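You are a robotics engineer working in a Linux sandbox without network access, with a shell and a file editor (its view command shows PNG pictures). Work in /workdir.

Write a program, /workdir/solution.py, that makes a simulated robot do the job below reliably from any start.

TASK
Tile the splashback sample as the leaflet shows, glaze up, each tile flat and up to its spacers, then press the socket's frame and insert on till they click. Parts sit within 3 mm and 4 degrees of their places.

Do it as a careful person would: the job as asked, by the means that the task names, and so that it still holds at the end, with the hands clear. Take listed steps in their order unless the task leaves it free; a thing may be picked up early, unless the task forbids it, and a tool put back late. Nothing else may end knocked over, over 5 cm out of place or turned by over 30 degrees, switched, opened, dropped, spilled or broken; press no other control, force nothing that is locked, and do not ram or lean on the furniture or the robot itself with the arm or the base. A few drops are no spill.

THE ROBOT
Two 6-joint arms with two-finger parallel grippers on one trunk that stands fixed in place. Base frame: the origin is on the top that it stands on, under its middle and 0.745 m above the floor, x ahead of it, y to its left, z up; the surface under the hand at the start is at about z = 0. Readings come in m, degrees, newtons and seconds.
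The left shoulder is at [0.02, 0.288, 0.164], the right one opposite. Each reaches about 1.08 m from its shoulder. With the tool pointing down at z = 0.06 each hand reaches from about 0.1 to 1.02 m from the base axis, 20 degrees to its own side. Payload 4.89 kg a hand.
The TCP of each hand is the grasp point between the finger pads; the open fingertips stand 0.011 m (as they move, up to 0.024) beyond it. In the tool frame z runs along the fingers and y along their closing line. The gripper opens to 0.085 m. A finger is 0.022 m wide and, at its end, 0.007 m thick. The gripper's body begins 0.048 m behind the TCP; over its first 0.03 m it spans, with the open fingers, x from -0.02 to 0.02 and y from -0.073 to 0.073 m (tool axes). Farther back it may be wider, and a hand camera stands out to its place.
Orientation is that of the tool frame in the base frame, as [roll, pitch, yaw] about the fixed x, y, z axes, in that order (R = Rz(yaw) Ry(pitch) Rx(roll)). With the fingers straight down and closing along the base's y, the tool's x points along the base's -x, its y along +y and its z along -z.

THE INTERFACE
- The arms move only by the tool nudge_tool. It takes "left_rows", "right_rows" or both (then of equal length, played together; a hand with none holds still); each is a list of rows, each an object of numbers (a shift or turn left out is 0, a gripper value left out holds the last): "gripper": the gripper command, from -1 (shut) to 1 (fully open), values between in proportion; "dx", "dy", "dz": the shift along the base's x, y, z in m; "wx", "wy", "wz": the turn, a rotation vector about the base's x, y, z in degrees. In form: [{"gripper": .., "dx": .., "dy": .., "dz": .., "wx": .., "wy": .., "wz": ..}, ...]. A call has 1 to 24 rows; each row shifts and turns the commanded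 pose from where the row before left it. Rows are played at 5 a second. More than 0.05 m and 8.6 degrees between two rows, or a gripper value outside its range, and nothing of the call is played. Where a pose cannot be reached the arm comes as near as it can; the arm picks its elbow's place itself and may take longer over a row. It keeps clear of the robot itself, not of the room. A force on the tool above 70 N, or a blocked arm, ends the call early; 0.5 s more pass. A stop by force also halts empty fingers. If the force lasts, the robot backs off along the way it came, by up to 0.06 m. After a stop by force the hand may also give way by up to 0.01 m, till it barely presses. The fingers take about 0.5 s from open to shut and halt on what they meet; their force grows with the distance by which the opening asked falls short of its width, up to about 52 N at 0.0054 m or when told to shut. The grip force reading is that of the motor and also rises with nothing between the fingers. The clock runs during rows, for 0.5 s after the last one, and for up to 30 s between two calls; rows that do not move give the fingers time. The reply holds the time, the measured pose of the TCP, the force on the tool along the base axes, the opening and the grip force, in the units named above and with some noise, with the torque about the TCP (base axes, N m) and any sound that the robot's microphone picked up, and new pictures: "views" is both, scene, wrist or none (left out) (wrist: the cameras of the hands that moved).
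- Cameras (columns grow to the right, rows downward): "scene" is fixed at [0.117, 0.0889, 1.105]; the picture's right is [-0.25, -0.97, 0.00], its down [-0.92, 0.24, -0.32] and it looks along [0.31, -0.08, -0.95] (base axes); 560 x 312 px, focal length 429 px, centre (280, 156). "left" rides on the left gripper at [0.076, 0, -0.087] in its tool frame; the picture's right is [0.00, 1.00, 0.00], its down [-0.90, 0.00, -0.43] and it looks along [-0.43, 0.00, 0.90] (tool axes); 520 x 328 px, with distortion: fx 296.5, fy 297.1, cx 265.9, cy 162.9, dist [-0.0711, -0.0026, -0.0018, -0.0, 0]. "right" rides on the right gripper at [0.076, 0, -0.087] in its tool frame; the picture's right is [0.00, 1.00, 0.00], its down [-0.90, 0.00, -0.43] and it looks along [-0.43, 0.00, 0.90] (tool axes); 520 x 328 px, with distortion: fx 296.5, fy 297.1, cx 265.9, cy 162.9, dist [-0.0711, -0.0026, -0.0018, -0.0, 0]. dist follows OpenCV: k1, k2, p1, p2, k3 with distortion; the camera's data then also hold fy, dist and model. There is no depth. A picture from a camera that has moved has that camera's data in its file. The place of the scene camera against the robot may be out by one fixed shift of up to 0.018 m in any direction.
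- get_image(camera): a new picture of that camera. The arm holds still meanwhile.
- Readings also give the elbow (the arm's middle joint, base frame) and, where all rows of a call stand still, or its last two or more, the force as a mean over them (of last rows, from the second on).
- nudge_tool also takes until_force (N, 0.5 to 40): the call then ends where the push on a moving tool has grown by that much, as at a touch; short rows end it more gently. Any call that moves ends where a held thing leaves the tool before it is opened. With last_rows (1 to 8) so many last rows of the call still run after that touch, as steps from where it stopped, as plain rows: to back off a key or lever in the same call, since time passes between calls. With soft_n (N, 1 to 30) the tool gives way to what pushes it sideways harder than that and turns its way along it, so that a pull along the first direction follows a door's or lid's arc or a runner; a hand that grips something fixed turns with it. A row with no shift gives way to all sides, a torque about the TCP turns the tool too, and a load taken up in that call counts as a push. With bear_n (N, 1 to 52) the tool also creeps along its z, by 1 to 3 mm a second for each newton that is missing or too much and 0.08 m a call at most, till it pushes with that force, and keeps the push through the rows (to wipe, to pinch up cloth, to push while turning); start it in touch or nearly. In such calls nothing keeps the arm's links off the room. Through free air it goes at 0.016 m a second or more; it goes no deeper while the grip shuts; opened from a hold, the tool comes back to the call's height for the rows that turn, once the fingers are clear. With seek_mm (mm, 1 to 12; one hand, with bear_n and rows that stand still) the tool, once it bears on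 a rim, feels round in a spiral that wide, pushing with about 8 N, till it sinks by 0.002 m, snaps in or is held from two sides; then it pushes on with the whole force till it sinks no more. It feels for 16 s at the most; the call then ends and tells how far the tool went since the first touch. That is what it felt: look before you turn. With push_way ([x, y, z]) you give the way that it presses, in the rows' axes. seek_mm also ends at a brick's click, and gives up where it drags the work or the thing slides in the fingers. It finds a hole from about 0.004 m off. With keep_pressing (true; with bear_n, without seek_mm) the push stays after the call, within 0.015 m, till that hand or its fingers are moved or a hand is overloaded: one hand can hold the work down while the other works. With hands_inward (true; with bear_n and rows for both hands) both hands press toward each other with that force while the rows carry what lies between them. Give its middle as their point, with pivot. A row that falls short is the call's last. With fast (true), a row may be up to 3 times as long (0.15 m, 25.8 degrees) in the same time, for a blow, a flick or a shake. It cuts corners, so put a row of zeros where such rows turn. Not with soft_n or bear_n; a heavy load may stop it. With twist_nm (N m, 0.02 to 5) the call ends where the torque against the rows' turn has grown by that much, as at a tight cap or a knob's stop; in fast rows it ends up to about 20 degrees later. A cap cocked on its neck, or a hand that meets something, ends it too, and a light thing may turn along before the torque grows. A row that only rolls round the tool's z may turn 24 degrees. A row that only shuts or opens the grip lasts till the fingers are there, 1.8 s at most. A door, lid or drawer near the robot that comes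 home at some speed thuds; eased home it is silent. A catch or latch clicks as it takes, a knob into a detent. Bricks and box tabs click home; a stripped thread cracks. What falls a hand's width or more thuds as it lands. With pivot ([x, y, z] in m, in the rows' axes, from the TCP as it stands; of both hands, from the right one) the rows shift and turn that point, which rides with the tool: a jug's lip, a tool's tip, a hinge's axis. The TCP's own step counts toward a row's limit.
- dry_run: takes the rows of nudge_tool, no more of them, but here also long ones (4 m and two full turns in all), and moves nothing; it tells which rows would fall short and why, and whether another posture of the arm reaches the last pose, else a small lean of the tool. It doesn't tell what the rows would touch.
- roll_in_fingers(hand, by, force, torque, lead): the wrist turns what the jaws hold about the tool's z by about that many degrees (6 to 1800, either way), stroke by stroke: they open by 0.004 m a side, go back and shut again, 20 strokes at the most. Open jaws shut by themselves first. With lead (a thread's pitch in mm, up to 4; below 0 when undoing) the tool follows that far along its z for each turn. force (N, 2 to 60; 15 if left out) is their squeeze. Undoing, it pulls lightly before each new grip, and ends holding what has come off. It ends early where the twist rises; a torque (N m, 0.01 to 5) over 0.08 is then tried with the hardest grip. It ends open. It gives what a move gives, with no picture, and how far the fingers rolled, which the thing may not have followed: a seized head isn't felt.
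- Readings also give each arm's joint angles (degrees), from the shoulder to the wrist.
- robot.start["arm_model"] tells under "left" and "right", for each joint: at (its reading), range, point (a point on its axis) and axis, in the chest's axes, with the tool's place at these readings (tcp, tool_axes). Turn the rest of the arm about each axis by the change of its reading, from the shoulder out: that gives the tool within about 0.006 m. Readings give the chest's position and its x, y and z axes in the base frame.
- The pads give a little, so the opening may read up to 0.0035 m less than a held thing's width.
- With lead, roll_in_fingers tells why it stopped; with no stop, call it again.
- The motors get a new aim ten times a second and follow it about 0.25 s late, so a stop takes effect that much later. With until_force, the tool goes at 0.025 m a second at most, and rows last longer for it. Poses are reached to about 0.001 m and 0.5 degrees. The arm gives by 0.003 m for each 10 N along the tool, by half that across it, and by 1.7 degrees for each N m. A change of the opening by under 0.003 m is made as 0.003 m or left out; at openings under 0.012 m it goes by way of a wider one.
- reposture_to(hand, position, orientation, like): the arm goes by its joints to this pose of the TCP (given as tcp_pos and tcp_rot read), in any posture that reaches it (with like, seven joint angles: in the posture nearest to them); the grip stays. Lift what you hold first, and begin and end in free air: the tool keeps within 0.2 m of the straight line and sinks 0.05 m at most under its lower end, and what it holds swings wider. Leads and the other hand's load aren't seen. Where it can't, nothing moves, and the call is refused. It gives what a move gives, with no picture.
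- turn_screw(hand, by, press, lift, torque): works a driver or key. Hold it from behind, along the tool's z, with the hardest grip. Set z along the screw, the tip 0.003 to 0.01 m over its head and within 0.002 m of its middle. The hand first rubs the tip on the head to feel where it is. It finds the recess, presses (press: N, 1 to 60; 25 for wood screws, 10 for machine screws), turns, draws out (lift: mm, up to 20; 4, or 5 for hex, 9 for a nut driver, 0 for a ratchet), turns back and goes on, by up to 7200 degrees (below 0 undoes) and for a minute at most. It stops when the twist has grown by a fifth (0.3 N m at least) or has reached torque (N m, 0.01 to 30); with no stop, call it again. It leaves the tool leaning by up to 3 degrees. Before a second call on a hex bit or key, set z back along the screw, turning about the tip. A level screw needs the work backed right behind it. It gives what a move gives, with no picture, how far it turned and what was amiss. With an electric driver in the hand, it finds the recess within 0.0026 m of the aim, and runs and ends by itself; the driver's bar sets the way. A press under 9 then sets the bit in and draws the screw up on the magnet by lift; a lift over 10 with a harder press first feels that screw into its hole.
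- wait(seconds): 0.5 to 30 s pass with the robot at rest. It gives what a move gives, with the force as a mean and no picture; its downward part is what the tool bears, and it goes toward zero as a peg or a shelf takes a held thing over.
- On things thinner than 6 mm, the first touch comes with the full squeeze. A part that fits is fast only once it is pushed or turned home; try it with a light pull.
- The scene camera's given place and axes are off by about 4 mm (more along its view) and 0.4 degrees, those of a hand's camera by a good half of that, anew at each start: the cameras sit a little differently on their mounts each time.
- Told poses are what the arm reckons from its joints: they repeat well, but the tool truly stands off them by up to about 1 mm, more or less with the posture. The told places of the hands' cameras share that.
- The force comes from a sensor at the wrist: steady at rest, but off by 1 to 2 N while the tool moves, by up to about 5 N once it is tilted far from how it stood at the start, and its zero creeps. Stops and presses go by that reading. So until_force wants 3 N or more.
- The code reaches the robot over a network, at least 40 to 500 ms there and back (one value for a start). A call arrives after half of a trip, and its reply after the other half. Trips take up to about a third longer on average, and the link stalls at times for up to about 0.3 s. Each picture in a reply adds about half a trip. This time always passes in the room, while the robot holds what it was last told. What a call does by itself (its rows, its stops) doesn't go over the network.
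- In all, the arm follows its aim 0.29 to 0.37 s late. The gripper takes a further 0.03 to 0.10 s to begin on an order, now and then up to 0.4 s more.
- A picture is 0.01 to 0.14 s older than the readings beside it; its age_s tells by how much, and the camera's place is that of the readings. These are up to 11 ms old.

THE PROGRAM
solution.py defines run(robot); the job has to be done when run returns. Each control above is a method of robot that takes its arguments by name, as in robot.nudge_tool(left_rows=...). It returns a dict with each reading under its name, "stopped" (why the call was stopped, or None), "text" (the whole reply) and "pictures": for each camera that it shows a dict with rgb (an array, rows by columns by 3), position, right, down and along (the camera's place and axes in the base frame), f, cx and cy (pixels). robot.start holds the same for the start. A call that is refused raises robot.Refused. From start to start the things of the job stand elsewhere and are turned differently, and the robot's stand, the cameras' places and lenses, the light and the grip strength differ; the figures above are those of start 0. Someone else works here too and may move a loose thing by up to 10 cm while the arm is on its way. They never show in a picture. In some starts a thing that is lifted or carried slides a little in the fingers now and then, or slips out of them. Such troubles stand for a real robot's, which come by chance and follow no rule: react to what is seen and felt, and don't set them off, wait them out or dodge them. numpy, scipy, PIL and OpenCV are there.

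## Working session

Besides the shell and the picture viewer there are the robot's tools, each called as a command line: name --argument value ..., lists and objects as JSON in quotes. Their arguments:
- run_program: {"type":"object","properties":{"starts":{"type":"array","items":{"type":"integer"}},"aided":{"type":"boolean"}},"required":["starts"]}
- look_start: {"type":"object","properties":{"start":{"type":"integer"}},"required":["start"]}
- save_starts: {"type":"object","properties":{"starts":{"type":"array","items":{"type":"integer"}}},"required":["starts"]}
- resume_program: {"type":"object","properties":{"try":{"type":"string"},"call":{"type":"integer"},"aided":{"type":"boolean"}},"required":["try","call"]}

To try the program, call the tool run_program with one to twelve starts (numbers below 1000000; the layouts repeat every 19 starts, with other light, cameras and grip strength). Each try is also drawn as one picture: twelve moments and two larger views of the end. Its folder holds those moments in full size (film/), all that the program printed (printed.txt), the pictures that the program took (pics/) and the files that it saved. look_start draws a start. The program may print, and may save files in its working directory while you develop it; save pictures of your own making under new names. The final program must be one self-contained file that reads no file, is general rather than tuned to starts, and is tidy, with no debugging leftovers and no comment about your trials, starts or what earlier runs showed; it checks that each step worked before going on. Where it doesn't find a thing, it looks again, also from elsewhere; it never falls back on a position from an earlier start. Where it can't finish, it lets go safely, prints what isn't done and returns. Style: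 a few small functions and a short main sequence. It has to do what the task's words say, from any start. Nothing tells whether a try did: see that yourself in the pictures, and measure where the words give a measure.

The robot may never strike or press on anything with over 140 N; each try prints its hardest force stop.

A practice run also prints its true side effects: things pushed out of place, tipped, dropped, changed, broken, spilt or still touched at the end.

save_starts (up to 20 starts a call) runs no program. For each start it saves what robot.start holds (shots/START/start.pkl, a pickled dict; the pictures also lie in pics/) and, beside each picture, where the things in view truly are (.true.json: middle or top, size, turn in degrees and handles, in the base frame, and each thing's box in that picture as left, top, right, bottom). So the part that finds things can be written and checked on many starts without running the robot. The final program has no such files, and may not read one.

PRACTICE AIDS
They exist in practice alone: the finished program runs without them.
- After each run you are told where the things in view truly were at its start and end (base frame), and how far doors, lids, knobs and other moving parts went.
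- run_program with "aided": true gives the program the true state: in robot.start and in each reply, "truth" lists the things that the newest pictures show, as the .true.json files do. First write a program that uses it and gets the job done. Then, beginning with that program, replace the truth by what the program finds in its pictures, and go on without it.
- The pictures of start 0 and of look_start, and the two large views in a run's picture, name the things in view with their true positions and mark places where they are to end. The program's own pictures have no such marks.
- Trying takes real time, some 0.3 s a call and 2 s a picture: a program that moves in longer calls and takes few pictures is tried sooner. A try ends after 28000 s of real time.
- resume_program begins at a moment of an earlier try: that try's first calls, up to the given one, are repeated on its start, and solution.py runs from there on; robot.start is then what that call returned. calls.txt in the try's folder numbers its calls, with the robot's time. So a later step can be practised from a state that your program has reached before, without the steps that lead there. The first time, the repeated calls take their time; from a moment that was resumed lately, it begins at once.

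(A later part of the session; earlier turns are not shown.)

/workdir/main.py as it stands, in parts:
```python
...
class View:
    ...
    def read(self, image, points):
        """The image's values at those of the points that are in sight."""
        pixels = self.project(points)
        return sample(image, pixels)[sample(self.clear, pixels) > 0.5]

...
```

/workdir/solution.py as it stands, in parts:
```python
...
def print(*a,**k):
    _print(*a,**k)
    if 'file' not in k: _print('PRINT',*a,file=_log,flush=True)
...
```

```bash
cd /workdir && sed -n 400,780p main.py
```

```text
    best = np.zeros(np.subtract(field.shape[:2], 2 * radius))
    yaws = np.zeros_like(best)
    for yaw in np.arange(-180 / part.symmetry, 180 / part.symmetry, 130 / radius):
        turn = level(0, 0, 0, yaw)
        i, j, _ = np.int32(np.round(apply(turn, part.points) / cell) + radius).T
        nx, ny, _ = apply(turn, part.inward).T
        template = np.zeros((2 * radius + 1, 2 * radius + 1, 2), np.float32)
        np.add.at(template, (i, j), np.c_[nx * nx - ny * ny, 2 * nx * ny] / len(i))
        score = cv2.matchTemplate(field, template, cv2.TM_CCORR)
        yaws[score > best] = yaw
        best = np.maximum(best, score)
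    peaks = np.argwhere((best == cv2.dilate(best, np.ones((11, 11)))) & (best > 0.4))
    peaks = sorted(map(tuple, peaks), key=lambda peak: -best[peak])[:12]
    return [plane @ level(xs[i + radius], ys[j + radius], 0, yaws[i, j]) for i, j in peaks]


def has_colour(view, part, at):
    """Whether the face has the part's colour, glare aside; a light one has to be bright, too."""
    colours = view.read(view.rgb, apply(at, part.face))
    if part.colour in (green, teal):
        own, other = part.colour(*colours.T), (teal if part.colour is green else green)(*colours.T)
        return np.sum(own > other.clip(0)) > max(0.2 * len(own), np.sum(other > own.clip(0)))
    matching = part.colour(*(colours / view.white).T) > 0
    if part.colour is not slate:
        around = sample(view.rgb, view.project(apply(at, part.points - 4 * part.inward)))
        matching &= colours.mean(1) > 0.7 * np.percentile(around.mean(1), 30)
    return matching.sum() > 0.6 * len(colours)


def mottle(view, part, at):
    """The sharpest edges on the face against the faintest ones on the outline."""
    pixels = view.project(apply(at, [part.points, part.silhouette(view, at)]))
    visible = sample(view.clear, pixels[0]) > 0.5
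    outline = sample(view.slope + 255 * view.blown, pixels).max(0)[visible]
    face = view.read(view.slope, apply(at, part.face))
    return np.percentile(face, 97) / (np.percentile(outline, 12) + 0.1)


def likeness(view, part, at, in_sight=0.4):
    """The outline's support if the face has the part's colour, less if it ought to be plainer."""
    share = support(view, part, at, in_sight)
    if not share or not has_colour(view, part, at):
        return 0
    return share - part.plain * mottle(view, part, at)


def align_pin_holes(view, at):
    """The insert's pose with its y through the two dark pin holes; None if there are none."""
    def paleness(option):
        holes = [list(product(range(-4, 5), y + np.arange(-4, 5), [-7])) for y in (-9.5, 9.5)]
        grey = sample(view.rgb, view.project(apply(option, holes))).mean(2)
        return (grey.min(1) / (np.percentile(grey, 75) + 1)).max()

    at = min((at, at @ level(0, 0, 0, 90)), key=paleness)
    return at if paleness(at) < 0.82 else None


def detect(view, part, plane, in_sight=0.8):
    """Every such part in the picture that lies face up with its top near the plane."""
    found = []
    for guess in outline_matches(view, part, plane):
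        if not has_colour(view, part, guess):
            continue
        free = fit(view, part, guess, (10, 10, 15, 6, 6, 4), (8, 6, 4, 3, 2, 2))
        flat = fit(view, part, levelled(free), (6, 6, 10, 0.01, 0.01, 2), (4, 3, 2, 2))
        doubt = 0.05 if tilt_of(free) < max(distance(free, view.camera) / 50, 3) else 0
        at = free if support(view, part, free) - doubt > support(view, part, flat) else flat
        share = likeness(view, part, at, in_sight)
        if part is INSERT:
            at = align_pin_holes(view, at)
        if share > 0.75 and at is not None and -15 < at[2, 3] - part.height < 90:
            found.append(Found(part, at, share - distance(at, view.camera) / 3000))
    return found


def refine(view, part, at):
    """The part's pose from close by, if it still lies where it was seen; else None."""
    starts = ((at, (8, 5, 3, 2, 2)), (best_shift(view, part, at, (3.5, 3.5, 2.8)), (3, 2, 2)))
    fits = [fit(view, part, guess, (2, 2, 2, 0.1, 0.1, 2), reaches) for guess, reaches in starts]
    at = max(fits, key=lambda at: likeness(view, part, at))
    return at if likeness(view, part, at) > 0.6 else None


def find_near(view, part, place):
    """The part's pose, if it lies flat on this place or not far off it; else None."""
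    guesses = [twin for at in outline_matches(view, part, place) for twin in part.twins(at)]
    guesses = [best_shift(view, part, guess, (2.1, 3.5, 0))
               for guess in [place] + guesses if near(guess, place, 25, 20)]
    fits = [fit(view, part, guess, (2, 2, 0.5, 0.5, 0.5, 3), (3, 2, 2)) for guess in guesses]
    at = max(fits, key=lambda at: likeness(view, part, at))
    return at if likeness(view, part, at) > 0.7 else None


# ---------------------------------------------------------------- one arm

class Arm:
    def __init__(self, robot, name, side):
        self.robot, self.name, self.side = robot, name, side
        self.foot = level(60, 420 * side, 0)
        self.mount, self.white, self.clicked = np.eye(4), 1, False
        self.reply = robot.wait(seconds=0.5)
        self.swing = [self.foot @ level(0, 0, 0, turn * side)
                      @ downward(400, -134 * side, 330, -40 * side) for turn in range(0, 161, 32)]
        self.facing = downward(300, -120, 260, -55, 90 * side - 15) @ level(0, 0, -20)

    @property
    def at(self):
        shift = np.multiply(self.reply[self.name + "_tcp_pos"], 1000)
        turn = Rotation.from_euler("xyz", self.reply[self.name + "_tcp_rot"], degrees=True)
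        return pose(shift, turn.as_rotvec(degrees=True))

    @property
    def gap(self):
        return 1000 * self.reply[self.name + "_finger_gap"]

    def holds(self):
        return self.gap > 5 and self.reply[self.name + "_grasp_force"] > 15

    @staticmethod
    def row(shift=(0, 0, 0), turn=(0, 0, 0)):
        values = np.r_[np.divide(shift, 1000), turn].tolist()
        return dict(zip(("dx", "dy", "dz", "wx", "wy", "wz"), values))

    def rows(self, goals, mm=40, degrees=8):
        """Rows along straight lines through the goals; the wrist turns by way of its middle."""
        middle, path = downward(0, 0, 0, -40 * self.side), [self.at]
        for goal in goals:
            ends = [np.r_[at[:3, 3], turn_of(at @ inv(middle))] for at in (path[-1], goal)]
            span = ends[1] - ends[0]
            count = int(max(norm(span[:3]) / mm, norm(span[3:]) / degrees)) + 1
            path += [pose(v[:3], v[3:]) @ middle for v in np.linspace(*ends, count + 1)[1:]]
        return [self.row(b[:3, 3] - a[:3, 3], turn_of(b @ inv(a))) for a, b in zip(path, path[1:])]

    def play(self, rows, **options):
        """Play the rows; False if something stopped them."""
        for first in range(0, len(rows), 24):
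            options[self.name + "_rows"] = rows[first:first + 24]
            self.reply = self.robot.nudge_tool(**options)
            heard = str(self.reply.get("heard"))
            self.clicked |= "snap" in heard or "click" in heard
            if self.reply["stopped"]:
                return False
        return True

    def reaches(self, *goals):
        rows = self.rows(goals, mm=1000, degrees=45)
        return "every row is in reach" in self.robot.dry_run(**{self.name + "_rows": rows})["text"]

    def go(self, *goals):
        if not self.play(self.rows(goals) + [self.row()]) or not near(self.at, goals[-1], 5, 3):
            raise Setback(self.reply["stopped"] or f"the {self.name} hand fell short of its goal")

    def go_over(self, goal):
        """Go to the goal from above, if the arm is long enough for that."""
        over = raised(goal, min(apart(goal, self.at), 50))
        self.go(over if self.reaches(over) else goal, goal)

    def settle(self, goal):
        """Go to the goal and take up what error is left."""
        self.go(goal)
        for _ in range(4):
            shift, turn = goal[:3, 3] - self.at[:3, 3], turn_of(goal @ inv(self.at))
            shift, turn = shift * (np.abs(shift) > 0.5), turn * (np.abs(turn) > 0.3)
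            if not shift.any() and not turn.any():
                return
            self.play([self.row(0.5 * shift, 0.5 * turn), self.row()])

    def shift(self, way, pace=20, **options):
        count = int(norm(way) / pace) + 1
        return self.play([self.row(np.divide(way, count))] * count, **options)

    def back_off(self, way):
        """Move away; a call that is cut short as the fingers come off something is carried on."""
        goal = self.at[:3, 3] + way
        for _ in range(3):
            if self.shift((goal - self.at[:3, 3]) * np.not_equal(way, 0)):
                return

    def rise(self, by):
        self.back_off((0, 0, by))

    def feel(self, way, pace=1.2, force=4):
        """Move until the hand or its load touches something; True if it did."""
        return not self.shift(way, pace, until_force=force)

    def rub(self, goal, force):
        """Move sideways to the goal while bearing down."""
        rows = self.rows([raised(goal, self.at[2, 3] - goal[2, 3])], mm=1.2, degrees=1)
        self.play([self.row()] * 2 + rows + [self.row()] * 2, bear_n=force)

    def jaws(self, gap):
        self.play([{"gripper": float(np.clip(gap / 42.5 - 1, -1, 1))}, self.row()])

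    def picture(self):
        return self.robot.get_image(camera=self.name)["pictures"][self.name]

    def look(self):
        view = View(self.picture(), self.at @ self.mount @ inv(self.at), self.white)
        for side in (1, -1):
            view.hide(apply(self.at, finger(self.gap, side)))
        return view

    def balance(self, views, wall):
        """Take the wall's rim for white, in these views and the next."""
        rim = np.median(np.vstack([view.read(view.rgb, apply(wall, RIM)) for view in views]), 0)
        self.white = rim / rim.mean()
        for view in views:
            view.white = self.white

    def calibrate(self):
        """Find how the camera sits from the open pads; averaging blurs what lies behind them."""
        self.jaws(OPEN)
        pictures = []
        for k in range(6):
            self.go(downward(400 - 15 * k, (300 - 30 * k) * self.side, 300, -60 * self.side))
            pictures.append(self.picture())
            if len(pictures) < 3:
                continue
            view = View({**pictures[-1], "rgb": np.mean([p["rgb"] for p in pictures], 0)})
            guess = best_shift(view, PADS, self.at, (7, 7, 7))
            pads = fit(view, PADS, guess, (3, 3, 3, 0.2, 0.2, 0.2), (3, 2, 2))
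            if support(view, PADS, pads) > 0.8:
                self.mount = inv(pads) @ self.at
                return
        raise Setback(f"the {self.name} camera does not make out its fingers")

    def park(self):
        """Swing round to the back, so that the other arm has the whole bench."""
        self.go(*self.swing)

    def withdraw(self):
        """Open the hand, draw it back along its fingers and park."""
        self.jaws(OPEN)
        self.back_off(-60 * self.at[:3, 2])
        self.park()

    def unpark(self):
        self.go(*self.swing[::-1])


# ---------------------------------------------------------------- what is where

class Bench:
    def __init__(self, robot):
        self.arm, self.idle = Arm(robot, "left", 1), Arm(robot, "right", -1)
        self.wall, self.wall_seen_by = None, {}
        self.loose, self.laid, self.done, self.failed_grasps = [], {}, [], []

    @property
    def to_do(self):
        return STEPS[len(self.done):]

    def prepare(self):
        self.idle.calibrate()
        self.idle.park()
        self.arm.calibrate()
        for attempt in range(3):
            self.survey(attempt)
            if self.wall is not None:
                return self.inspect()
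        raise Setback("the sample wall is not to be seen")

    def swap_arms(self):
        self.arm.park()
        self.arm, self.idle = self.idle, self.arm
        self.arm.unpark()
        self.inspect()

    def survey(self, attempt, parts=(), slopes=()):
        """Look over the bench for the wall and the loose parts, each attempt from elsewhere."""
        sweeps = ((340, 0, 90, -15), (330, -60, 60, -5), (400, 30, 20, -20))
        x, shift, yaw, lean = sweeps[attempt % len(sweeps)]
        arm, views = self.arm, []
        arm.jaws(OPEN)
        for y in (350, 200, 50, -100, -250):
            spot = downward(x, (y + shift) * arm.side, 320, -yaw * arm.side, lean)
            if arm.reaches(spot):
                arm.go(spot)
                views.append(arm.look())
        walls = [one for view in views for one in detect(view, WALL, level(0, 0, 56), in_sight=0.6)]
        if walls:
            self.wall = levelled(max(walls, key=lambda one: one.score).at)
        if self.wall is not None:
            arm.balance(views, self.wall)
            self.find_loose(views, parts, slopes)

    def search(self, attempt, parts):
        """Survey the bench for lost parts, which may lean on the wall's front or ends."""
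        edges = ((180, (92, 0, 0)), (90, (160, 0, 8)), (-90, (160, 0, 8)))
        slopes = [self.wall @ level(0, 0, 0, yaw) @ pose(edge, (0, tilt, 0)) @ level(30, 0, 8)
                  for yaw, edge in edges for tilt in (25, 43, 60)]
        self.survey(attempt, parts, slopes)

    def over_wall(self, at):
        return (np.abs(apply(inv(self.wall), at[:3, 3])[:2]) < WALL.half - 5).all()

    def merit(self, one):
        """The sighting's score; none where no loose part can lie, as in the leaflet's drawings."""
        x, y, z = apply(inv(self.wall), one.at[:3, 3])
        laid = min([distance(one.at, self.wall @ step.place) for step in self.done] + [np.inf])
        drawn, buried = x > 110 and abs(y) < 250, self.over_wall(one.at) and z < 0
        afloat = self.clearance(apply(one.at, one.part.points - (0, 0, one.part.height))) > 40
        return 0 if drawn or buried or afloat or laid < 5 else one.score - 0.2 * (laid < 25)

    def find_loose(self, views, parts, slopes):
        """Note and give the likeliest sightings of the parts that are still to be laid.

        The given parts are sought on the given slopes as well.
        """
        wanted, seen = [step.part for step in self.to_do], []
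        levels = (level(0, 0, 22), level(0, 0, 64))
        sought = [*product({*wanted, *parts}, levels), *product(parts, slopes)]
        found = [one for view, what in product(views, sought) for one in detect(view, *what)]
        for one in sorted(filter(self.merit, found), key=self.merit, reverse=True):
            lacking = max(wanted.count(one.part), 1) > sum(other.part is one.part for other in seen)
            if lacking and all(apart(one.at, other.at) > 35 for other in seen):
                seen.append(one)
        for one in seen:
            self.forget(one.at)
        self.loose += seen
        return seen

    def forget(self, at):
        self.loose = [one for one in self.loose if apart(one.at, at) > 35]

    def see_wall(self, view, span):
        """The wall's pose in this view; None if it is not within the span of where it was."""
        standing = [(step.part, step.place) for step in self.done if step.clicks]
        for part, place in standing + [(TRIM, place) for place in TRIMS]:
            view = view.without(part, self.wall @ place)
        guess = best_shift(view, WALL, self.wall, (span, span, 0))
        slack = max(span / 3, 0.5)
        at = fit(view, WALL, guess, (1.5, 1.5, slack, 0.01, 0.01, slack), (3, 2, 2))
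        return levelled(at) if support(view, WALL, at, in_sight=0.1) > 0.55 else None

    def measure(self, view, wall, step):
        """Note where the step's part lies on the wall, if it is near its place."""
        if not step.clicks:
            view = view.without(FRAME, wall @ raised(BOX, 6))
        at = find_near(view, step.part, wall @ step.place)
        self.laid.pop(step.name, None)
        if at is not None:
            self.laid[step.name] = inv(wall) @ at

    def inspect(self):
        """Look at the whole wall to see what lies on it, then at its box from close by to aim."""
        arm = self.arm
        for attempt in range(4):
            spot = downward(-15 - 15 * attempt, 50 * arm.side, 205, -90 * arm.side, -10)
            arm.go(self.wall @ spot)
            arm.jaws(OPEN)
            view = arm.look()
            wall = self.see_wall(view, span=7)
            if wall is not None:
                break
            self.survey(attempt)
        else:
            raise Setback("the sample wall is not to be seen")
        self.wall = wall
        arm.balance([view], wall)
        for step in STEPS[:len(self.done) + 1]:
            self.measure(view, wall, step)
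        arm.go(wall @ downward(-15, -30 * arm.side, 75, -90 * arm.side))
        closer = self.see_wall(arm.look(), span=2.1)
        self.wall = self.wall_seen_by[arm] = wall if closer is None else closer

    def seems_off(self, step):
        """Whether the part was last seen off its place; a margin is kept while tiles are laid."""
        at = self.laid.get(step.name, step.place)
        mm, degrees = (3, 4) if any(other.clicks for other in self.done) else (2, 2.5)
        return apart(at, step.place) > mm or angle(at, step.place) > degrees

    def is_off(self, step):
        """Whether the tile still seems off its place when seen from straight above."""
        if self.seems_off(step) or step.name not in self.laid:
            camera = self.wall @ step.place @ downward(0, 0, 190, -90 * self.arm.side, -25)
            self.arm.go(camera @ pose(-CAMERA))
            view = self.arm.look()
            wall = self.see_wall(view, span=0)
            self.measure(view, self.wall if wall is None else wall, step)
        return self.seems_off(step)
```

```bash
cd /workdir && sed -n 780,1130p main.py; cat flip.py late.py dbg.py endchk.py
```

```text
        return self.seems_off(step)

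    def lying_ready(self, step):
        """The part's pose, if it can be slid or pressed home from where it lies; else None."""
        at = self.laid.get(step.name)
        if at is None or angle(at, step.place) > 6 or step.clicks and self.seems_off(step):
            return None
        return self.wall @ at

    def clearance(self, points):
        """How far the points stay from everything known."""
        solids = BENCH_SOLIDS + [(self.wall @ top, half) for top, half in KIT_SOLIDS]
        solids += [(self.wall @ step.place, step.part.half) for step in self.done]
        solids += [(one.at, one.part.half) for one in self.loose]
        local = [(apply(inv(top), points), half) for top, half in solids]
        return min(np.maximum((np.abs(p[:, :2]) - half).max(1), 2 * p[:, 2] + 6).min()
                   for p, half in local)

    def headroom(self, hand, part):
        """How far that pose of the hand has to be raised for the part to pass over the wall."""
        return max(self.wall[2, 3] + 42 + part.height - hand[2, 3], 15)

    def carrying(self, hand, part):
        return raised(hand, self.headroom(hand, part))

    def hovering(self, at, grasp, part):
        """The hand drawn back from this grasp to where its camera takes in the whole part."""
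        back = max(self.headroom(at @ grasp, part), 50)
        return at @ grasp @ level(inv(grasp)[0, 3] + max(part.half[1] - 60, 0), 0, -back)


# ---------------------------------------------------------------- picking up

def grasp_options(bench, step, at):
    """The ways for the working arm to take the part, best first; a grasp is hand in part frame."""
    easy, options = downward(0, 0, 0, -70 * bench.arm.side), []
    ways = product(enumerate(step.part.grips), (0, 180), (0, 18, -18), (9, 4))
    for (rank, grip), flip, lean, spare in ways:
        corner, opening = 10 * abs(np.sin(np.radians(lean))), min(grip.width + spare, OPEN)
        grasp = (downward(grip.x, grip.y, corner - grip.bite, grip.yaw + flip, lean)
                 @ level(0, 0, -fingertip(grip.width)))
        room = bench.clearance(apply(at @ grasp, hand_points(opening)))
        slant = 180 - tilt_of(at @ grasp)
        place = min(step.part.twins(level(step.slide, 0, 0) @ step.place),
                    key=lambda twin: angle(easy, twin @ grasp))
        twist = angle(easy, at @ grasp) + angle(easy, place @ grasp)
        key = (step.name, rank, lean)
        cost = (3 * max(4 - min(room, spare / 2), 0) + 20 * (room < 0) + 2 * rank + abs(lean) / 3
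                + twist / 90 + max(slant - 35, 0) + 5 * bench.failed_grasps.count(key))
        if slant < 56 and grip.bite - corner > 2:
            options.append(Plan(cost, key, room, grip.width, opening, grasp, place))
    return sorted(options, key=lambda plan: plan.cost)


def plan_grasp(bench, step, at):
    """Choose an arm and a grasp with which both the part and its place are in reach."""
    def awkwardness(arm):
        return distance(arm.foot, at) + 1000 * (distance(arm.foot, at) < 262)

    for swap in (awkwardness(bench.idle) < awkwardness(bench.arm) - 250, True):
        if swap:
            bench.swap_arms()
        for plan in grasp_options(bench, step, at):
            get, put = at @ plan.grasp, bench.wall @ plan.place @ plan.grasp
            over_get, over_put = (bench.carrying(hand, step.part) for hand in (get, put))
            hover = bench.hovering(at, plan.grasp, step.part)
            if bench.arm.reaches(hover, get, over_get, over_put, put):
                return plan
    raise Setback("no hand can get at it")


def approach(bench, step):
    """Bring the open hand over the nearest such part, looking again until it lies as expected."""
    expected = bench.wall @ step.place
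    for _ in range(6):
        matching = [one.at for one in bench.loose if one.part is step.part]
        if not matching:
            break
        expected = min(matching, key=lambda at: distance(at, expected))
        bench.forget(expected)
        plan = plan_grasp(bench, step, expected)
        bench.arm.go_over(bench.hovering(expected, plan.grasp, step.part))
        tilts = ((0, 0, 0), (20, 0, 0), (-20, 0, 0), (0, 20, 0), (0, -20, 0))
        slopes = [expected @ pose(turn=tilt) for tilt in tilts]
        for one in bench.find_loose([bench.arm.look()], [step.part], slopes):
            twin = one.part.nearest_twin(one.at, expected)
            if one.part is step.part and near(twin, expected, 3, 4):
                bench.forget(twin)
                return plan, twin
    raise Setback("it is not to be seen")


def make_room(bench, step, at):
    """Slide the part to the nearest spot where the fingers fit round it; False if there is none."""
    part = step.part
    underside = apply(at, part.points + 2 * part.inward - (0, 0, part.height - 0.5))
    for length, heading in product((12, 25, 45), (0, 180, 90, 270, 45, 135, 225, 315)):
        way = length * (levelled(at) @ level(0, 0, 0, heading))[:3, 0]
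        swept = np.vstack([underside + share * way for share in (0.25, 0.5, 0.75, 1)])
        to = pose(way) @ at
        if (bench.over_wall(to) == bench.over_wall(at) and bench.clearance(swept) > 0
                and any(plan.room > 3 for plan in grasp_options(bench, step, to))):
            drag(bench.arm, part, at, [to])
            bench.arm.jaws(OPEN)
            bench.loose.append(Found(part, to, 1))
            return True
    return False


def close_in(arm, plan, at):
    """Bring the open fingers to just short of the part."""
    arm.jaws(plan.opening)
    arm.go(at @ plan.grasp @ level(0, 0, -50))
    if arm.feel(34 * arm.at[:3, 2], pace=5, force=6):
        raise Setback("the hand met something on its way")


def take_hold(arm, plan, at):
    """Ease the fingers round the part and close them."""
    arm.settle(at @ plan.grasp @ level(0, 0, -16))
    arm.feel(16 * arm.at[:3, 2], pace=2, force=5)
    if distance(arm.at, at @ plan.grasp) > 3:
        raise Setback("the fingers did not get round it")
    arm.jaws(plan.width - 8)
    if abs(arm.gap - plan.width) > 4:
        raise Setback("the fingers did not close on it")


def pick(bench, step):
    """Take the part and lift it; gives the plan by which it is held."""
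    plan, at = approach(bench, step)
    if plan.room < 0.5 and make_room(bench, step, at):
        plan, at = approach(bench, step)
    arm = bench.arm
    bench.failed_grasps.append(plan.key)
    close_in(arm, plan, at)
    at = refine(arm.look(), step.part, at)
    if at is None:
        bench.failed_grasps.pop()
        raise Setback("it is no longer where it was seen")
    take_hold(arm, plan, at)
    bench.failed_grasps.clear()
    if not arm.shift((0, 0, 15), pace=4):
        raise Setback(arm.reply["stopped"])
    arm.go(bench.carrying(arm.at, step.part), bench.carrying(levelled(at) @ plan.grasp, step.part))
    return plan


def receive(bench, step, at):
    """With the idle hand, take hold of the part that is held out at this pose; gives the plan."""
    arm = bench.idle
    arm.go(arm.facing @ level(0, 0, -70))
    if step.part is INSERT:
        view = arm.look()
        at = align_pin_holes(view, fit(view, INSERT, at, (3, 3, 3, 8, 8, 1)))
    if at is None:
        raise Setback("its pin holes are not to be seen")
    options = grasp_options(bench, step, raised(bench.wall, 200))
    plan = min((plan for plan in options if plan.key == (step.name, 0, 0)),
               key=lambda plan: angle(at @ plan.grasp, arm.facing @ level(0, 0, 0, -45)))
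    close_in(arm, plan, at)
    take_hold(arm, plan, at)
    return plan


def hand_over(bench, step, grasp):
    """Pass the part, held by its back, to the other hand; gives the plan by which that holds it."""
    giver, taker = bench.arm, bench.idle
    giver.go(raised(giver.at, 100), giver.swing[0])
    taker.unpark()
    try:
        giver.go(giver.facing)
        face = giver.at @ inv(grasp) @ pose((0, 0, -step.part.height), (0, 180, 0))
        plan = receive(bench, step, face)
        bench.arm, bench.idle = taker, giver
        bench.wall = bench.wall_seen_by.get(taker, bench.wall)
        return plan
    finally:
        bench.idle.withdraw()
        bench.arm.go(bench.arm.swing[0])


def fetch(bench, step, attempt):
    """Get the part into a hand, face up; every other search for it looks for its back, too."""
    back = BACKS.get(step.part) if attempt % 2 else None
    if attempt:
        bench.search(attempt - 1, [step.part, back] if back else [step.part])
    if not any(one.part is back for one in bench.loose):
        return pick(bench, step)
    plan = pick(bench, step._replace(part=back))
    return hand_over(bench, step, see_held(bench.arm, back, plan.grasp))


# ---------------------------------------------------------------- putting in place

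def see_held(arm, part, grasp):
    """Measure how the part sits in the fingers, where it can slide and swivel between the pads."""
    view, expected = arm.look(), arm.at @ inv(grasp)

    def fitted(guess, swivel):
        slack = np.abs(grasp[:3, :3]) @ np.array([(3, 0.5, 1.5), (0.1, swivel, 0.5)]).T
        return fit(view, part, guess, slack.T.ravel())

    at = max((fitted(arm.at @ pose((slid, 0, 0), (0, swivel, 0)) @ inv(grasp), 2)
              for swivel in (0, 6, -6) for slid in (0, 2, -2, 4, -4, 7, -7, 10, -10)),
             key=lambda at: sharpness(view, part, at)[0] * (1 - angle(at, expected) / 200))
    if not arm.holds():
        raise Setback("it slipped out of the fingers")
    if support(view, part, at) < 0.55:
        return grasp
    if near(at, expected, 15, 2.2):
        at = fitted(level(*at[:3, 3] - expected[:3, 3]) @ expected, 0.02)
    return inv(at) @ arm.at


def lower(arm, goal, proud):
    """Lower the hand to the goal; if its load lands on an edge, rub it about till it drops in."""
    arm.settle(raised(goal, arm.at[2, 3] - goal[2, 3]))
    arm.feel((0, 0, goal[2, 3] - arm.at[2, 3] - 3))
    for x, y in ((1.5, 0), (-1.5, 0), (0, 1.5), (0, -1.5), (0, 0)):
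        if arm.holds() and arm.at[2, 3] - goal[2, 3] > proud:
            arm.rub(level(x, y, 0) @ goal, force=4)
    if not arm.holds():
        raise Setback("it slipped out of the fingers")
    return arm.at[2, 3] - goal[2, 3] <= proud


def lay(bench, step, plan):
    """Lower the part onto its place and let go once it is down; gives where it then lies."""
    arm, place, grasp = bench.arm, bench.wall @ plan.place, plan.grasp
    for _ in range(3):
        arm.go(bench.carrying(place @ grasp, step.part))
        grasp = see_held(arm, step.part, grasp)
        if lower(arm, place @ grasp, step.proud):
            at = arm.at @ inv(grasp)
            arm.jaws(plan.width + 4)
            arm.rise(20)
            return at
    raise Setback("it does not go down into its place")


def rest_on(arm, part, at):
    """Set both fingertips lightly on the part; gives the hand's pose in the part's frame."""
    x, gap = part.rest
    arm.jaws(gap)
    hands = [twin @ downward(x, 0, fingertip(gap), yaw)
             for twin, yaw in product(part.twins(at), (0, 180))]
    hand = min(hands, key=lambda hand: angle(downward(0, 0, 0, -55 * arm.side), hand))
    arm.go(raised(hand, max(arm.at[2, 3] - hand[2, 3], 15)))
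    arm.settle(raised(hand, 15))
    if not arm.feel((0, 0, -22), pace=1.5):
        raise Setback("the fingers do not find it")
    return inv(at) @ arm.at


def drag(arm, part, at, stations):
    """Slide the part through these poses under two fingertips; gives the height of its top."""
    hold = rest_on(arm, part, at)
    for station in stations + stations[-1:]:
        arm.rub(station @ hold, force=6)
    top = arm.at[2, 3] - fingertip(arm.gap)
    arm.rise(20)
    return top


def slide_home(bench, step, at):
    """Bed the tile and slide it up to its spacers."""
    home = step.part.nearest_twin(bench.wall @ step.place, at)
    stations = [pose(x * bench.wall[:3, 0]) @ home for x in (step.slide, -step.slide / 10)]
    if abs(drag(bench.arm, step.part, levelled(at), stations) - home[2, 3]) > 1.8:
        raise Setback("it does not lie flat")


def press_home(bench, step, at):
    """Press on the part, harder each time, until it clicks."""
    arm = bench.arm
    arm.clicked = False
    seat = (bench.wall @ step.place)[2, 3]
    rest_on(arm, step.part, raised(levelled(at), seat + 2 - at[2, 3]))
    for force in range(14, 51, 6):
        if arm.clicked or not arm.play([arm.row()] * 6, bear_n=force):
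            break
    arm.rise(30)
    if not arm.clicked:
        raise Setback("it did not click")


def let_go(arm):
    """Set down whatever is in the hand, open it and rise clear."""
    if arm.holds():
        arm.feel((0, 0, -arm.at[2, 3]), pace=3)
    if arm.gap > 5:
        arm.jaws(arm.gap + 5)
    arm.rise(max(220 - arm.at[2, 3], 0))


def install(bench, step):
    """Do one of the leaflet's steps; after a setback, look round and try again."""
    at, pushes = None, 0
    for attempt in range(12):
        try:
            if at is None:
                pushes = 0
                at = lay(bench, step, fetch(bench, step, attempt))
            pushes += 1
            (press_home if step.clicks else slide_home)(bench, step, at)
            bench.inspect()
            if step.clicks or not bench.is_off(step):
                return
        except Setback as setback:
            print(f"{step.name}: {setback}")
            let_go(bench.arm)
            bench.inspect()
        # A part that lies ready is pushed home; if that fails twice, it is picked up again.
        at = bench.lying_ready(step) if pushes < 2 else None
    raise Setback(f"gave up on the {step.name}")


def shifted_tiles(bench):
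    return [step for step in bench.done if not step.clicks and bench.seems_off(step)]


def straighten(bench):
    """Slide back any tile that the later work has shifted, unless the frame holds it down."""
    for step in filter(bench.is_off, shifted_tiles(bench)):
        if step.part is NOTCHED and bench.done[-1].clicks:
            continue
        try:
            at = bench.wall @ bench.laid[step.name]
            slide_home(bench, step._replace(slide=step.slide / 4), at)
        except Setback as setback:
            print(f"{step.name}: {setback}")
            let_go(bench.arm)
        bench.inspect()
        bench.is_off(step)


def run(robot):
    bench = Bench(robot)
    try:
        bench.prepare()
        for step in STEPS:
            install(bench, step)
            bench.done.append(step)
            straighten(bench)
        bench.arm.park()
    except (Setback, robot.Refused) as trouble:
        print(f"Stopped: {trouble}")
        let_go(bench.arm)
    amiss = [step.name for step in (*shifted_tiles(bench), *bench.to_do)]
    print("Not done: " + ", ".join(amiss) if amiss else "The sample is tiled and the socket is on.")


# ======== practice of the handover: lay each part face down first, then let the program go on
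_install = install
_FB = BACKS.get(FRAME) or Shape(FRAME.lines, 10, pale, 4, [Grip(0, 0, 90, 81, 9)], rest=(0, 63), skirt=8)
_N[id(_FB)] = 'FRAME_BACK'
def install(bench, step):
    back = BACKS.get(step.part, _FB)
    if STEPS.index(step) in (0, 1, 2, 3, 4, 7, 9):
        try:
            was = min((o.at for o in bench.loose if o.part is step.part), key=lambda a: distance(a, bench.wall @ step.place))
            plan = pick(bench, step)
            plan = hand_over(bench, step._replace(part=back), see_held(bench.arm, step.part, plan.grasp))
            to = levelled(was) if step.part is not INSERT else bench.wall @ level(-140, 200 * bench.arm.side, 0, 30)
            to = min((to, to @ level(0, 0, 0, 180)), key=lambda t: angle(t @ plan.grasp, downward(0, 0, 0, -70 * bench.arm.side)))
            bench.arm.go(bench.carrying(to @ plan.grasp, back))
            let_go(bench.arm)
            print('laid face down:', step.name)
        except Setback as s:
            print('HARNESS', step.name, s); let_go(bench.arm)
        bench.inspect()
        _fetch_from[0] = 1
    _install(bench, step)
    _fetch_from[0] = 0
_fetch, _fetch_from = fetch, [0]
def fetch(bench, step, attempt): return _fetch(bench, step, attempt + _fetch_from[0])


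_inst2, _prep = install, Bench.prepare
def install(bench, step):
    if STEPS.index(step) >= FIRST: _inst2(bench, step)
def _prepare(s):
    for a in (s.arm, s.idle):
        if a.at[0, 3] > 0: a.go(a.swing[0])
    for a in (s.arm, s.idle):
        if a.at[0, 3] < 0: a.unpark()
    s.done = list(STEPS[:FIRST]); _prep(s); s.done = []
Bench.prepare = _prepare


# ======== development logging
import pickle as _pk, time as _time, sys as _sys
np.set_printoptions(precision=1, suppress=True, linewidth=200)
_log=open('log.txt','w'); _S={'truth':[], 'n':0}
def _p(*a): print(*a,file=_log,flush=True)
_N={id(globals()[k]):k for k in 'WALL LEFT_CUT RIGHT_CUT NOTCHED WHOLE HALF FRAME INSERT PADS'.split()}
_N.update({id(b):_N[id(a)]+'_BACK' for a,b in BACKS.items()})
def _f(T): return ' '.join(f'{v:.1f}' for v in T[:3,3])+' / '+' '.join(f'{v:.1f}' for v in turn_of(T))
class _R:
    def __init__(s,r): s.r=r; s.Refused=r.Refused; s.start=r.start; s.last={}
    def __getattr__(s,k):
        def f(**kw):
            r=getattr(s.r,k)(**kw); _S['n']+=1
            fr=_sys._getframe(1); st=[]
            while fr and len(st)<5: st.append(fr.f_code.co_name); fr=fr.f_back
            who='<'.join(x for x in st if x not in('play','w','run','_run','install','shift','_lk','_see','_inspect','_survey','picture','prepare'))
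            h='left' if 'left_rows' in kw else 'right'
            if k=='nudge_tool':
                ex={a:b for a,b in r.items() if not a.startswith(('left_','right_','chest')) and 'allow' not in a and 'stopped' not in a and 'so far' not in a and a not in('time','text','pictures','stopped','truth')}
                _p(f"#{_S['n']} t{r['time']} {who} {h[0]}{len(kw[h+'_rows'])}",{a:b for a,b in kw.items() if 'rows' not in a} or '',np.array(r[h+'_tcp_pos'])*1000,np.array(r[h+'_tcp_rot']),'F',np.array(r[h+'_force']),'g',round(r[h+'_finger_gap']*1000,1),r[h+'_grasp_force'],('STOP '+r['stopped'][11:120].replace('the force on the tool changed by as much as was asked; the commanded pose now lies on','touch')) if r['stopped'] else '',ex or '')
            elif k=='dry_run': _p(f"#{_S['n']} dry {h[0]}",r['text'][:110].replace('\n','|'))
            else: _p(f"#{_S['n']} {k} {who}")
            if k=='get_image':
                _S['pic']=list(r['pictures'].values())[0]
                if 'truth' in r:
                    _S['truth']=r['truth']
                    for t in r['truth']:
                        key=(t['name'],tuple(t['centre']),t['yaw'],t['tilt'])
                        if key not in s.last: s.last[key]=1; _p('   TRUE',*key)
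            return r
        return f
_look=Arm.look
def _lk(s):
    v=_look(s); _pk.dump(dict(pic={**_S['pic'],'rgb':cv2.imencode('.png',_S['pic']['rgb'])[1]},at=s.at,mount=s.mount,gap=s.gap,truth=_S['truth']),open(f"v{_S['n']:04d}.pkl",'wb')); return v
Arm.look=_lk
_sup=support
def support(view,shape,at,*a,**k):
    r=_sup(view,shape,at,*a,**k); c=_sys._getframe(1).f_code.co_name
    if c=='likeness': c=_sys._getframe(2).f_code.co_name+'<'+_sys._getframe(3).f_code.co_name
    if ('detect' not in c and 'lambda' not in c and 'placing' not in c) or (r>0.6 and 'approach' in c): _p(f'   see {c} {_N.get(id(shape))} {r:.2f} at',_f(at))
    return r
_insp=Bench.inspect
def _inspect(s):
    _insp(s); _p('  CHECK',len(s.done),' | '.join(f'{i}: '+(_f(inv(t.place)@s.laid[t.name]) if s.laid.get(t.name) is not None else 'unseen') for i,t in enumerate(STEPS[:len(s.done)+1])))
Bench.inspect=_inspect
_ms=Bench.measure
def _measure(s,view,w,t):
    _ms(s,view,w,t)
    if _sys._getframe(1).f_code.co_name=='is_off': _p('  CLOSE',t.name,_f(inv(t.place)@s.laid[t.name]) if t.name in s.laid else 'unseen')
Bench.measure=_measure
_sh=see_held
def _see(arm,part,grasp):
    r=_sh(arm,part,grasp); _p('  HELD',_N[id(part)],_f(inv(_S['b'].wall)@arm.at@inv(r)),'slid',_f(grasp@inv(r))); return r
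see_held=_see
_pg=plan_grasp
def plan_grasp(bench,*a,**k):
    _p('  TARGET',_f(a[1])); r=_pg(bench,*a,**k); _p('  PLAN',bench.arm.name,r.key,round(r.cost,1),round(r.room,1),r.opening,'at',_f(a[1])); return r
_sv=Bench.survey
def _survey(s,*a):
    _S['b']=s; _sv(s,*a)
    for o in s.loose: _p('  LOOSE',_N[id(o.part)],round(o.score,2),_f(o.at))
Bench.survey=_survey
_print=print
def print(*a,**k):
    _print(*a,**k)
    if 'file' not in k: _print('PRINT',*a,file=_log,flush=True)
_run=run
def run(robot):
    t=_time.process_time(); _run(_R(robot)); _p('cpu',_time.process_time()-t)
import sys, numpy as np
NOM=np.array([(0,76.5),(0,-76.5),(-53,0),(53,0),(53,115),(53,-115),(-53,115),(-53,-115),(-24.5,0)])
for line in sys.stdin:
    v=list(map(float,line.split()))
    if not v: continue
    n,w,yaw,P=int(v[0]),np.array(v[1:3]),v[3],np.array(v[4:]).reshape(-1,2)
    best=None
    for d in np.arange(-.5,.51,.1):
        a=np.radians(yaw+90+d); R=np.array([[np.cos(a),-np.sin(a)],[np.sin(a),np.cos(a)]])
        e=np.linalg.norm(((P-w)@R)[:,None]-NOM,axis=2).min(1)
        if best is None or e.sum()<best.sum(): best=e
    print(n,len(P),'worst %.1f'%best.max(),best.round(1))
```

```bash
cd /workdir && (cat main.py dbg.py; sed 's/in (0, 1, 2, 3, 4, 7, 9)/in (9,)/' flip.py; cat late.py; echo "FIRST = 8") > solution.py && python3 -c "import ast;ast.parse(open('solution.py').read())" && ls runs | tail -12
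```

```text
025_start190200
025_start190220
026_start0
026_start211
027_start0
028_start200
028_start211
029_start211
030_start190080
030_start190140
030_start190220
030_start218
```

resume_program --try "028_start211" --call 872 --aided true

```text
start 211: the program ran to its end; ended at 2295 s after 227 calls; force stops 0; side effects: none; picture: runs/031_start211/film.png
truly, at the start (base frame, m): sample wall block middle [0.395, -0.034, 0.04], turned -87.0 degrees; left corner cut tile middle [0.428, 0.272, 0.02], turned -87.0 degrees; right corner cut tile middle [0.456, -0.337, 0.02], turned -87.0 degrees; whole tile middle [0.343, 0.269, 0.02], turned -87.0 degrees; notched tile middle [0.371, -0.341, 0.02], turned -87.0 degrees; half tile middle [0.256, 0.32, 0.02], turned -87.0 degrees; half tile middle [0.261, 0.21, 0.02], turned -87.0 degrees; half tile middle [0.283, -0.29, 0.02], turned -87.0 degrees; half tile middle [0.288, -0.4, 0.02], turned -87.0 degrees; socket frame middle [0.144, 0.223, 0.01], turned 63.0 degrees; socket insert middle [0.223, 0.124, 0.024], turned -178.0 degrees; splashback leaflet middle [0.643, -0.04, 0.133], turned -90.0 degrees; tiling kit board middle [0.352, -0.036, 0.016], turned -87.0 degrees
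truly, at the end (base frame, m): sample wall block middle [0.395, -0.034, 0.04], turned -87.0 degrees; left corner cut tile middle [0.392, 0.042, 0.06], turned -88.0 degrees; right corner cut tile middle [0.398, -0.111, 0.06], turned -87.0 degrees; whole tile middle [0.448, -0.031, 0.06], turned 93.0 degrees; notched tile middle [0.342, -0.038, 0.06], turned -87.0 degrees; half tile middle [0.338, 0.078, 0.06], turned -87.0 degrees; half tile middle [0.442, 0.084, 0.06], turned 93.0 degrees; half tile middle [0.453, -0.148, 0.06], turned -88.0 degrees; half tile middle [0.348, -0.15, 0.06], turned 93.0 degrees; socket frame middle [0.371, -0.035, 0.069], turned 3.0 degrees; socket insert middle [0.371, -0.035, 0.063], turned 92.0 degrees
laid face down: socket insert
The sample is tiled and the socket is on.
```

```bash
cd /workdir && cp main.py solution.py && cmp main.py solution.py && awk 'length>100' solution.py; python3 - <<'EOF'
import ast,re
src=open('solution.py').read(); t=ast.parse(src)
names=set()
for n in ast.walk(t):
    if isinstance(n,(ast.FunctionDef,ast.ClassDef)): names.add(n.name)
for n in t.body:
    if isinstance(n,ast.Assign):
        for x in ast.walk(n):
            if isinstance(x,ast.Name) and isinstance(x.ctx,ast.Store): names.add(x.id)
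print('unused:',[n for n in names if len(re.findall(r'\b'+n+r'\b',src))<2])
print([w for w in ('truth','open(','pickle','trial','debug') if w in src])
EOF
```

```text
unused: []
[]
```

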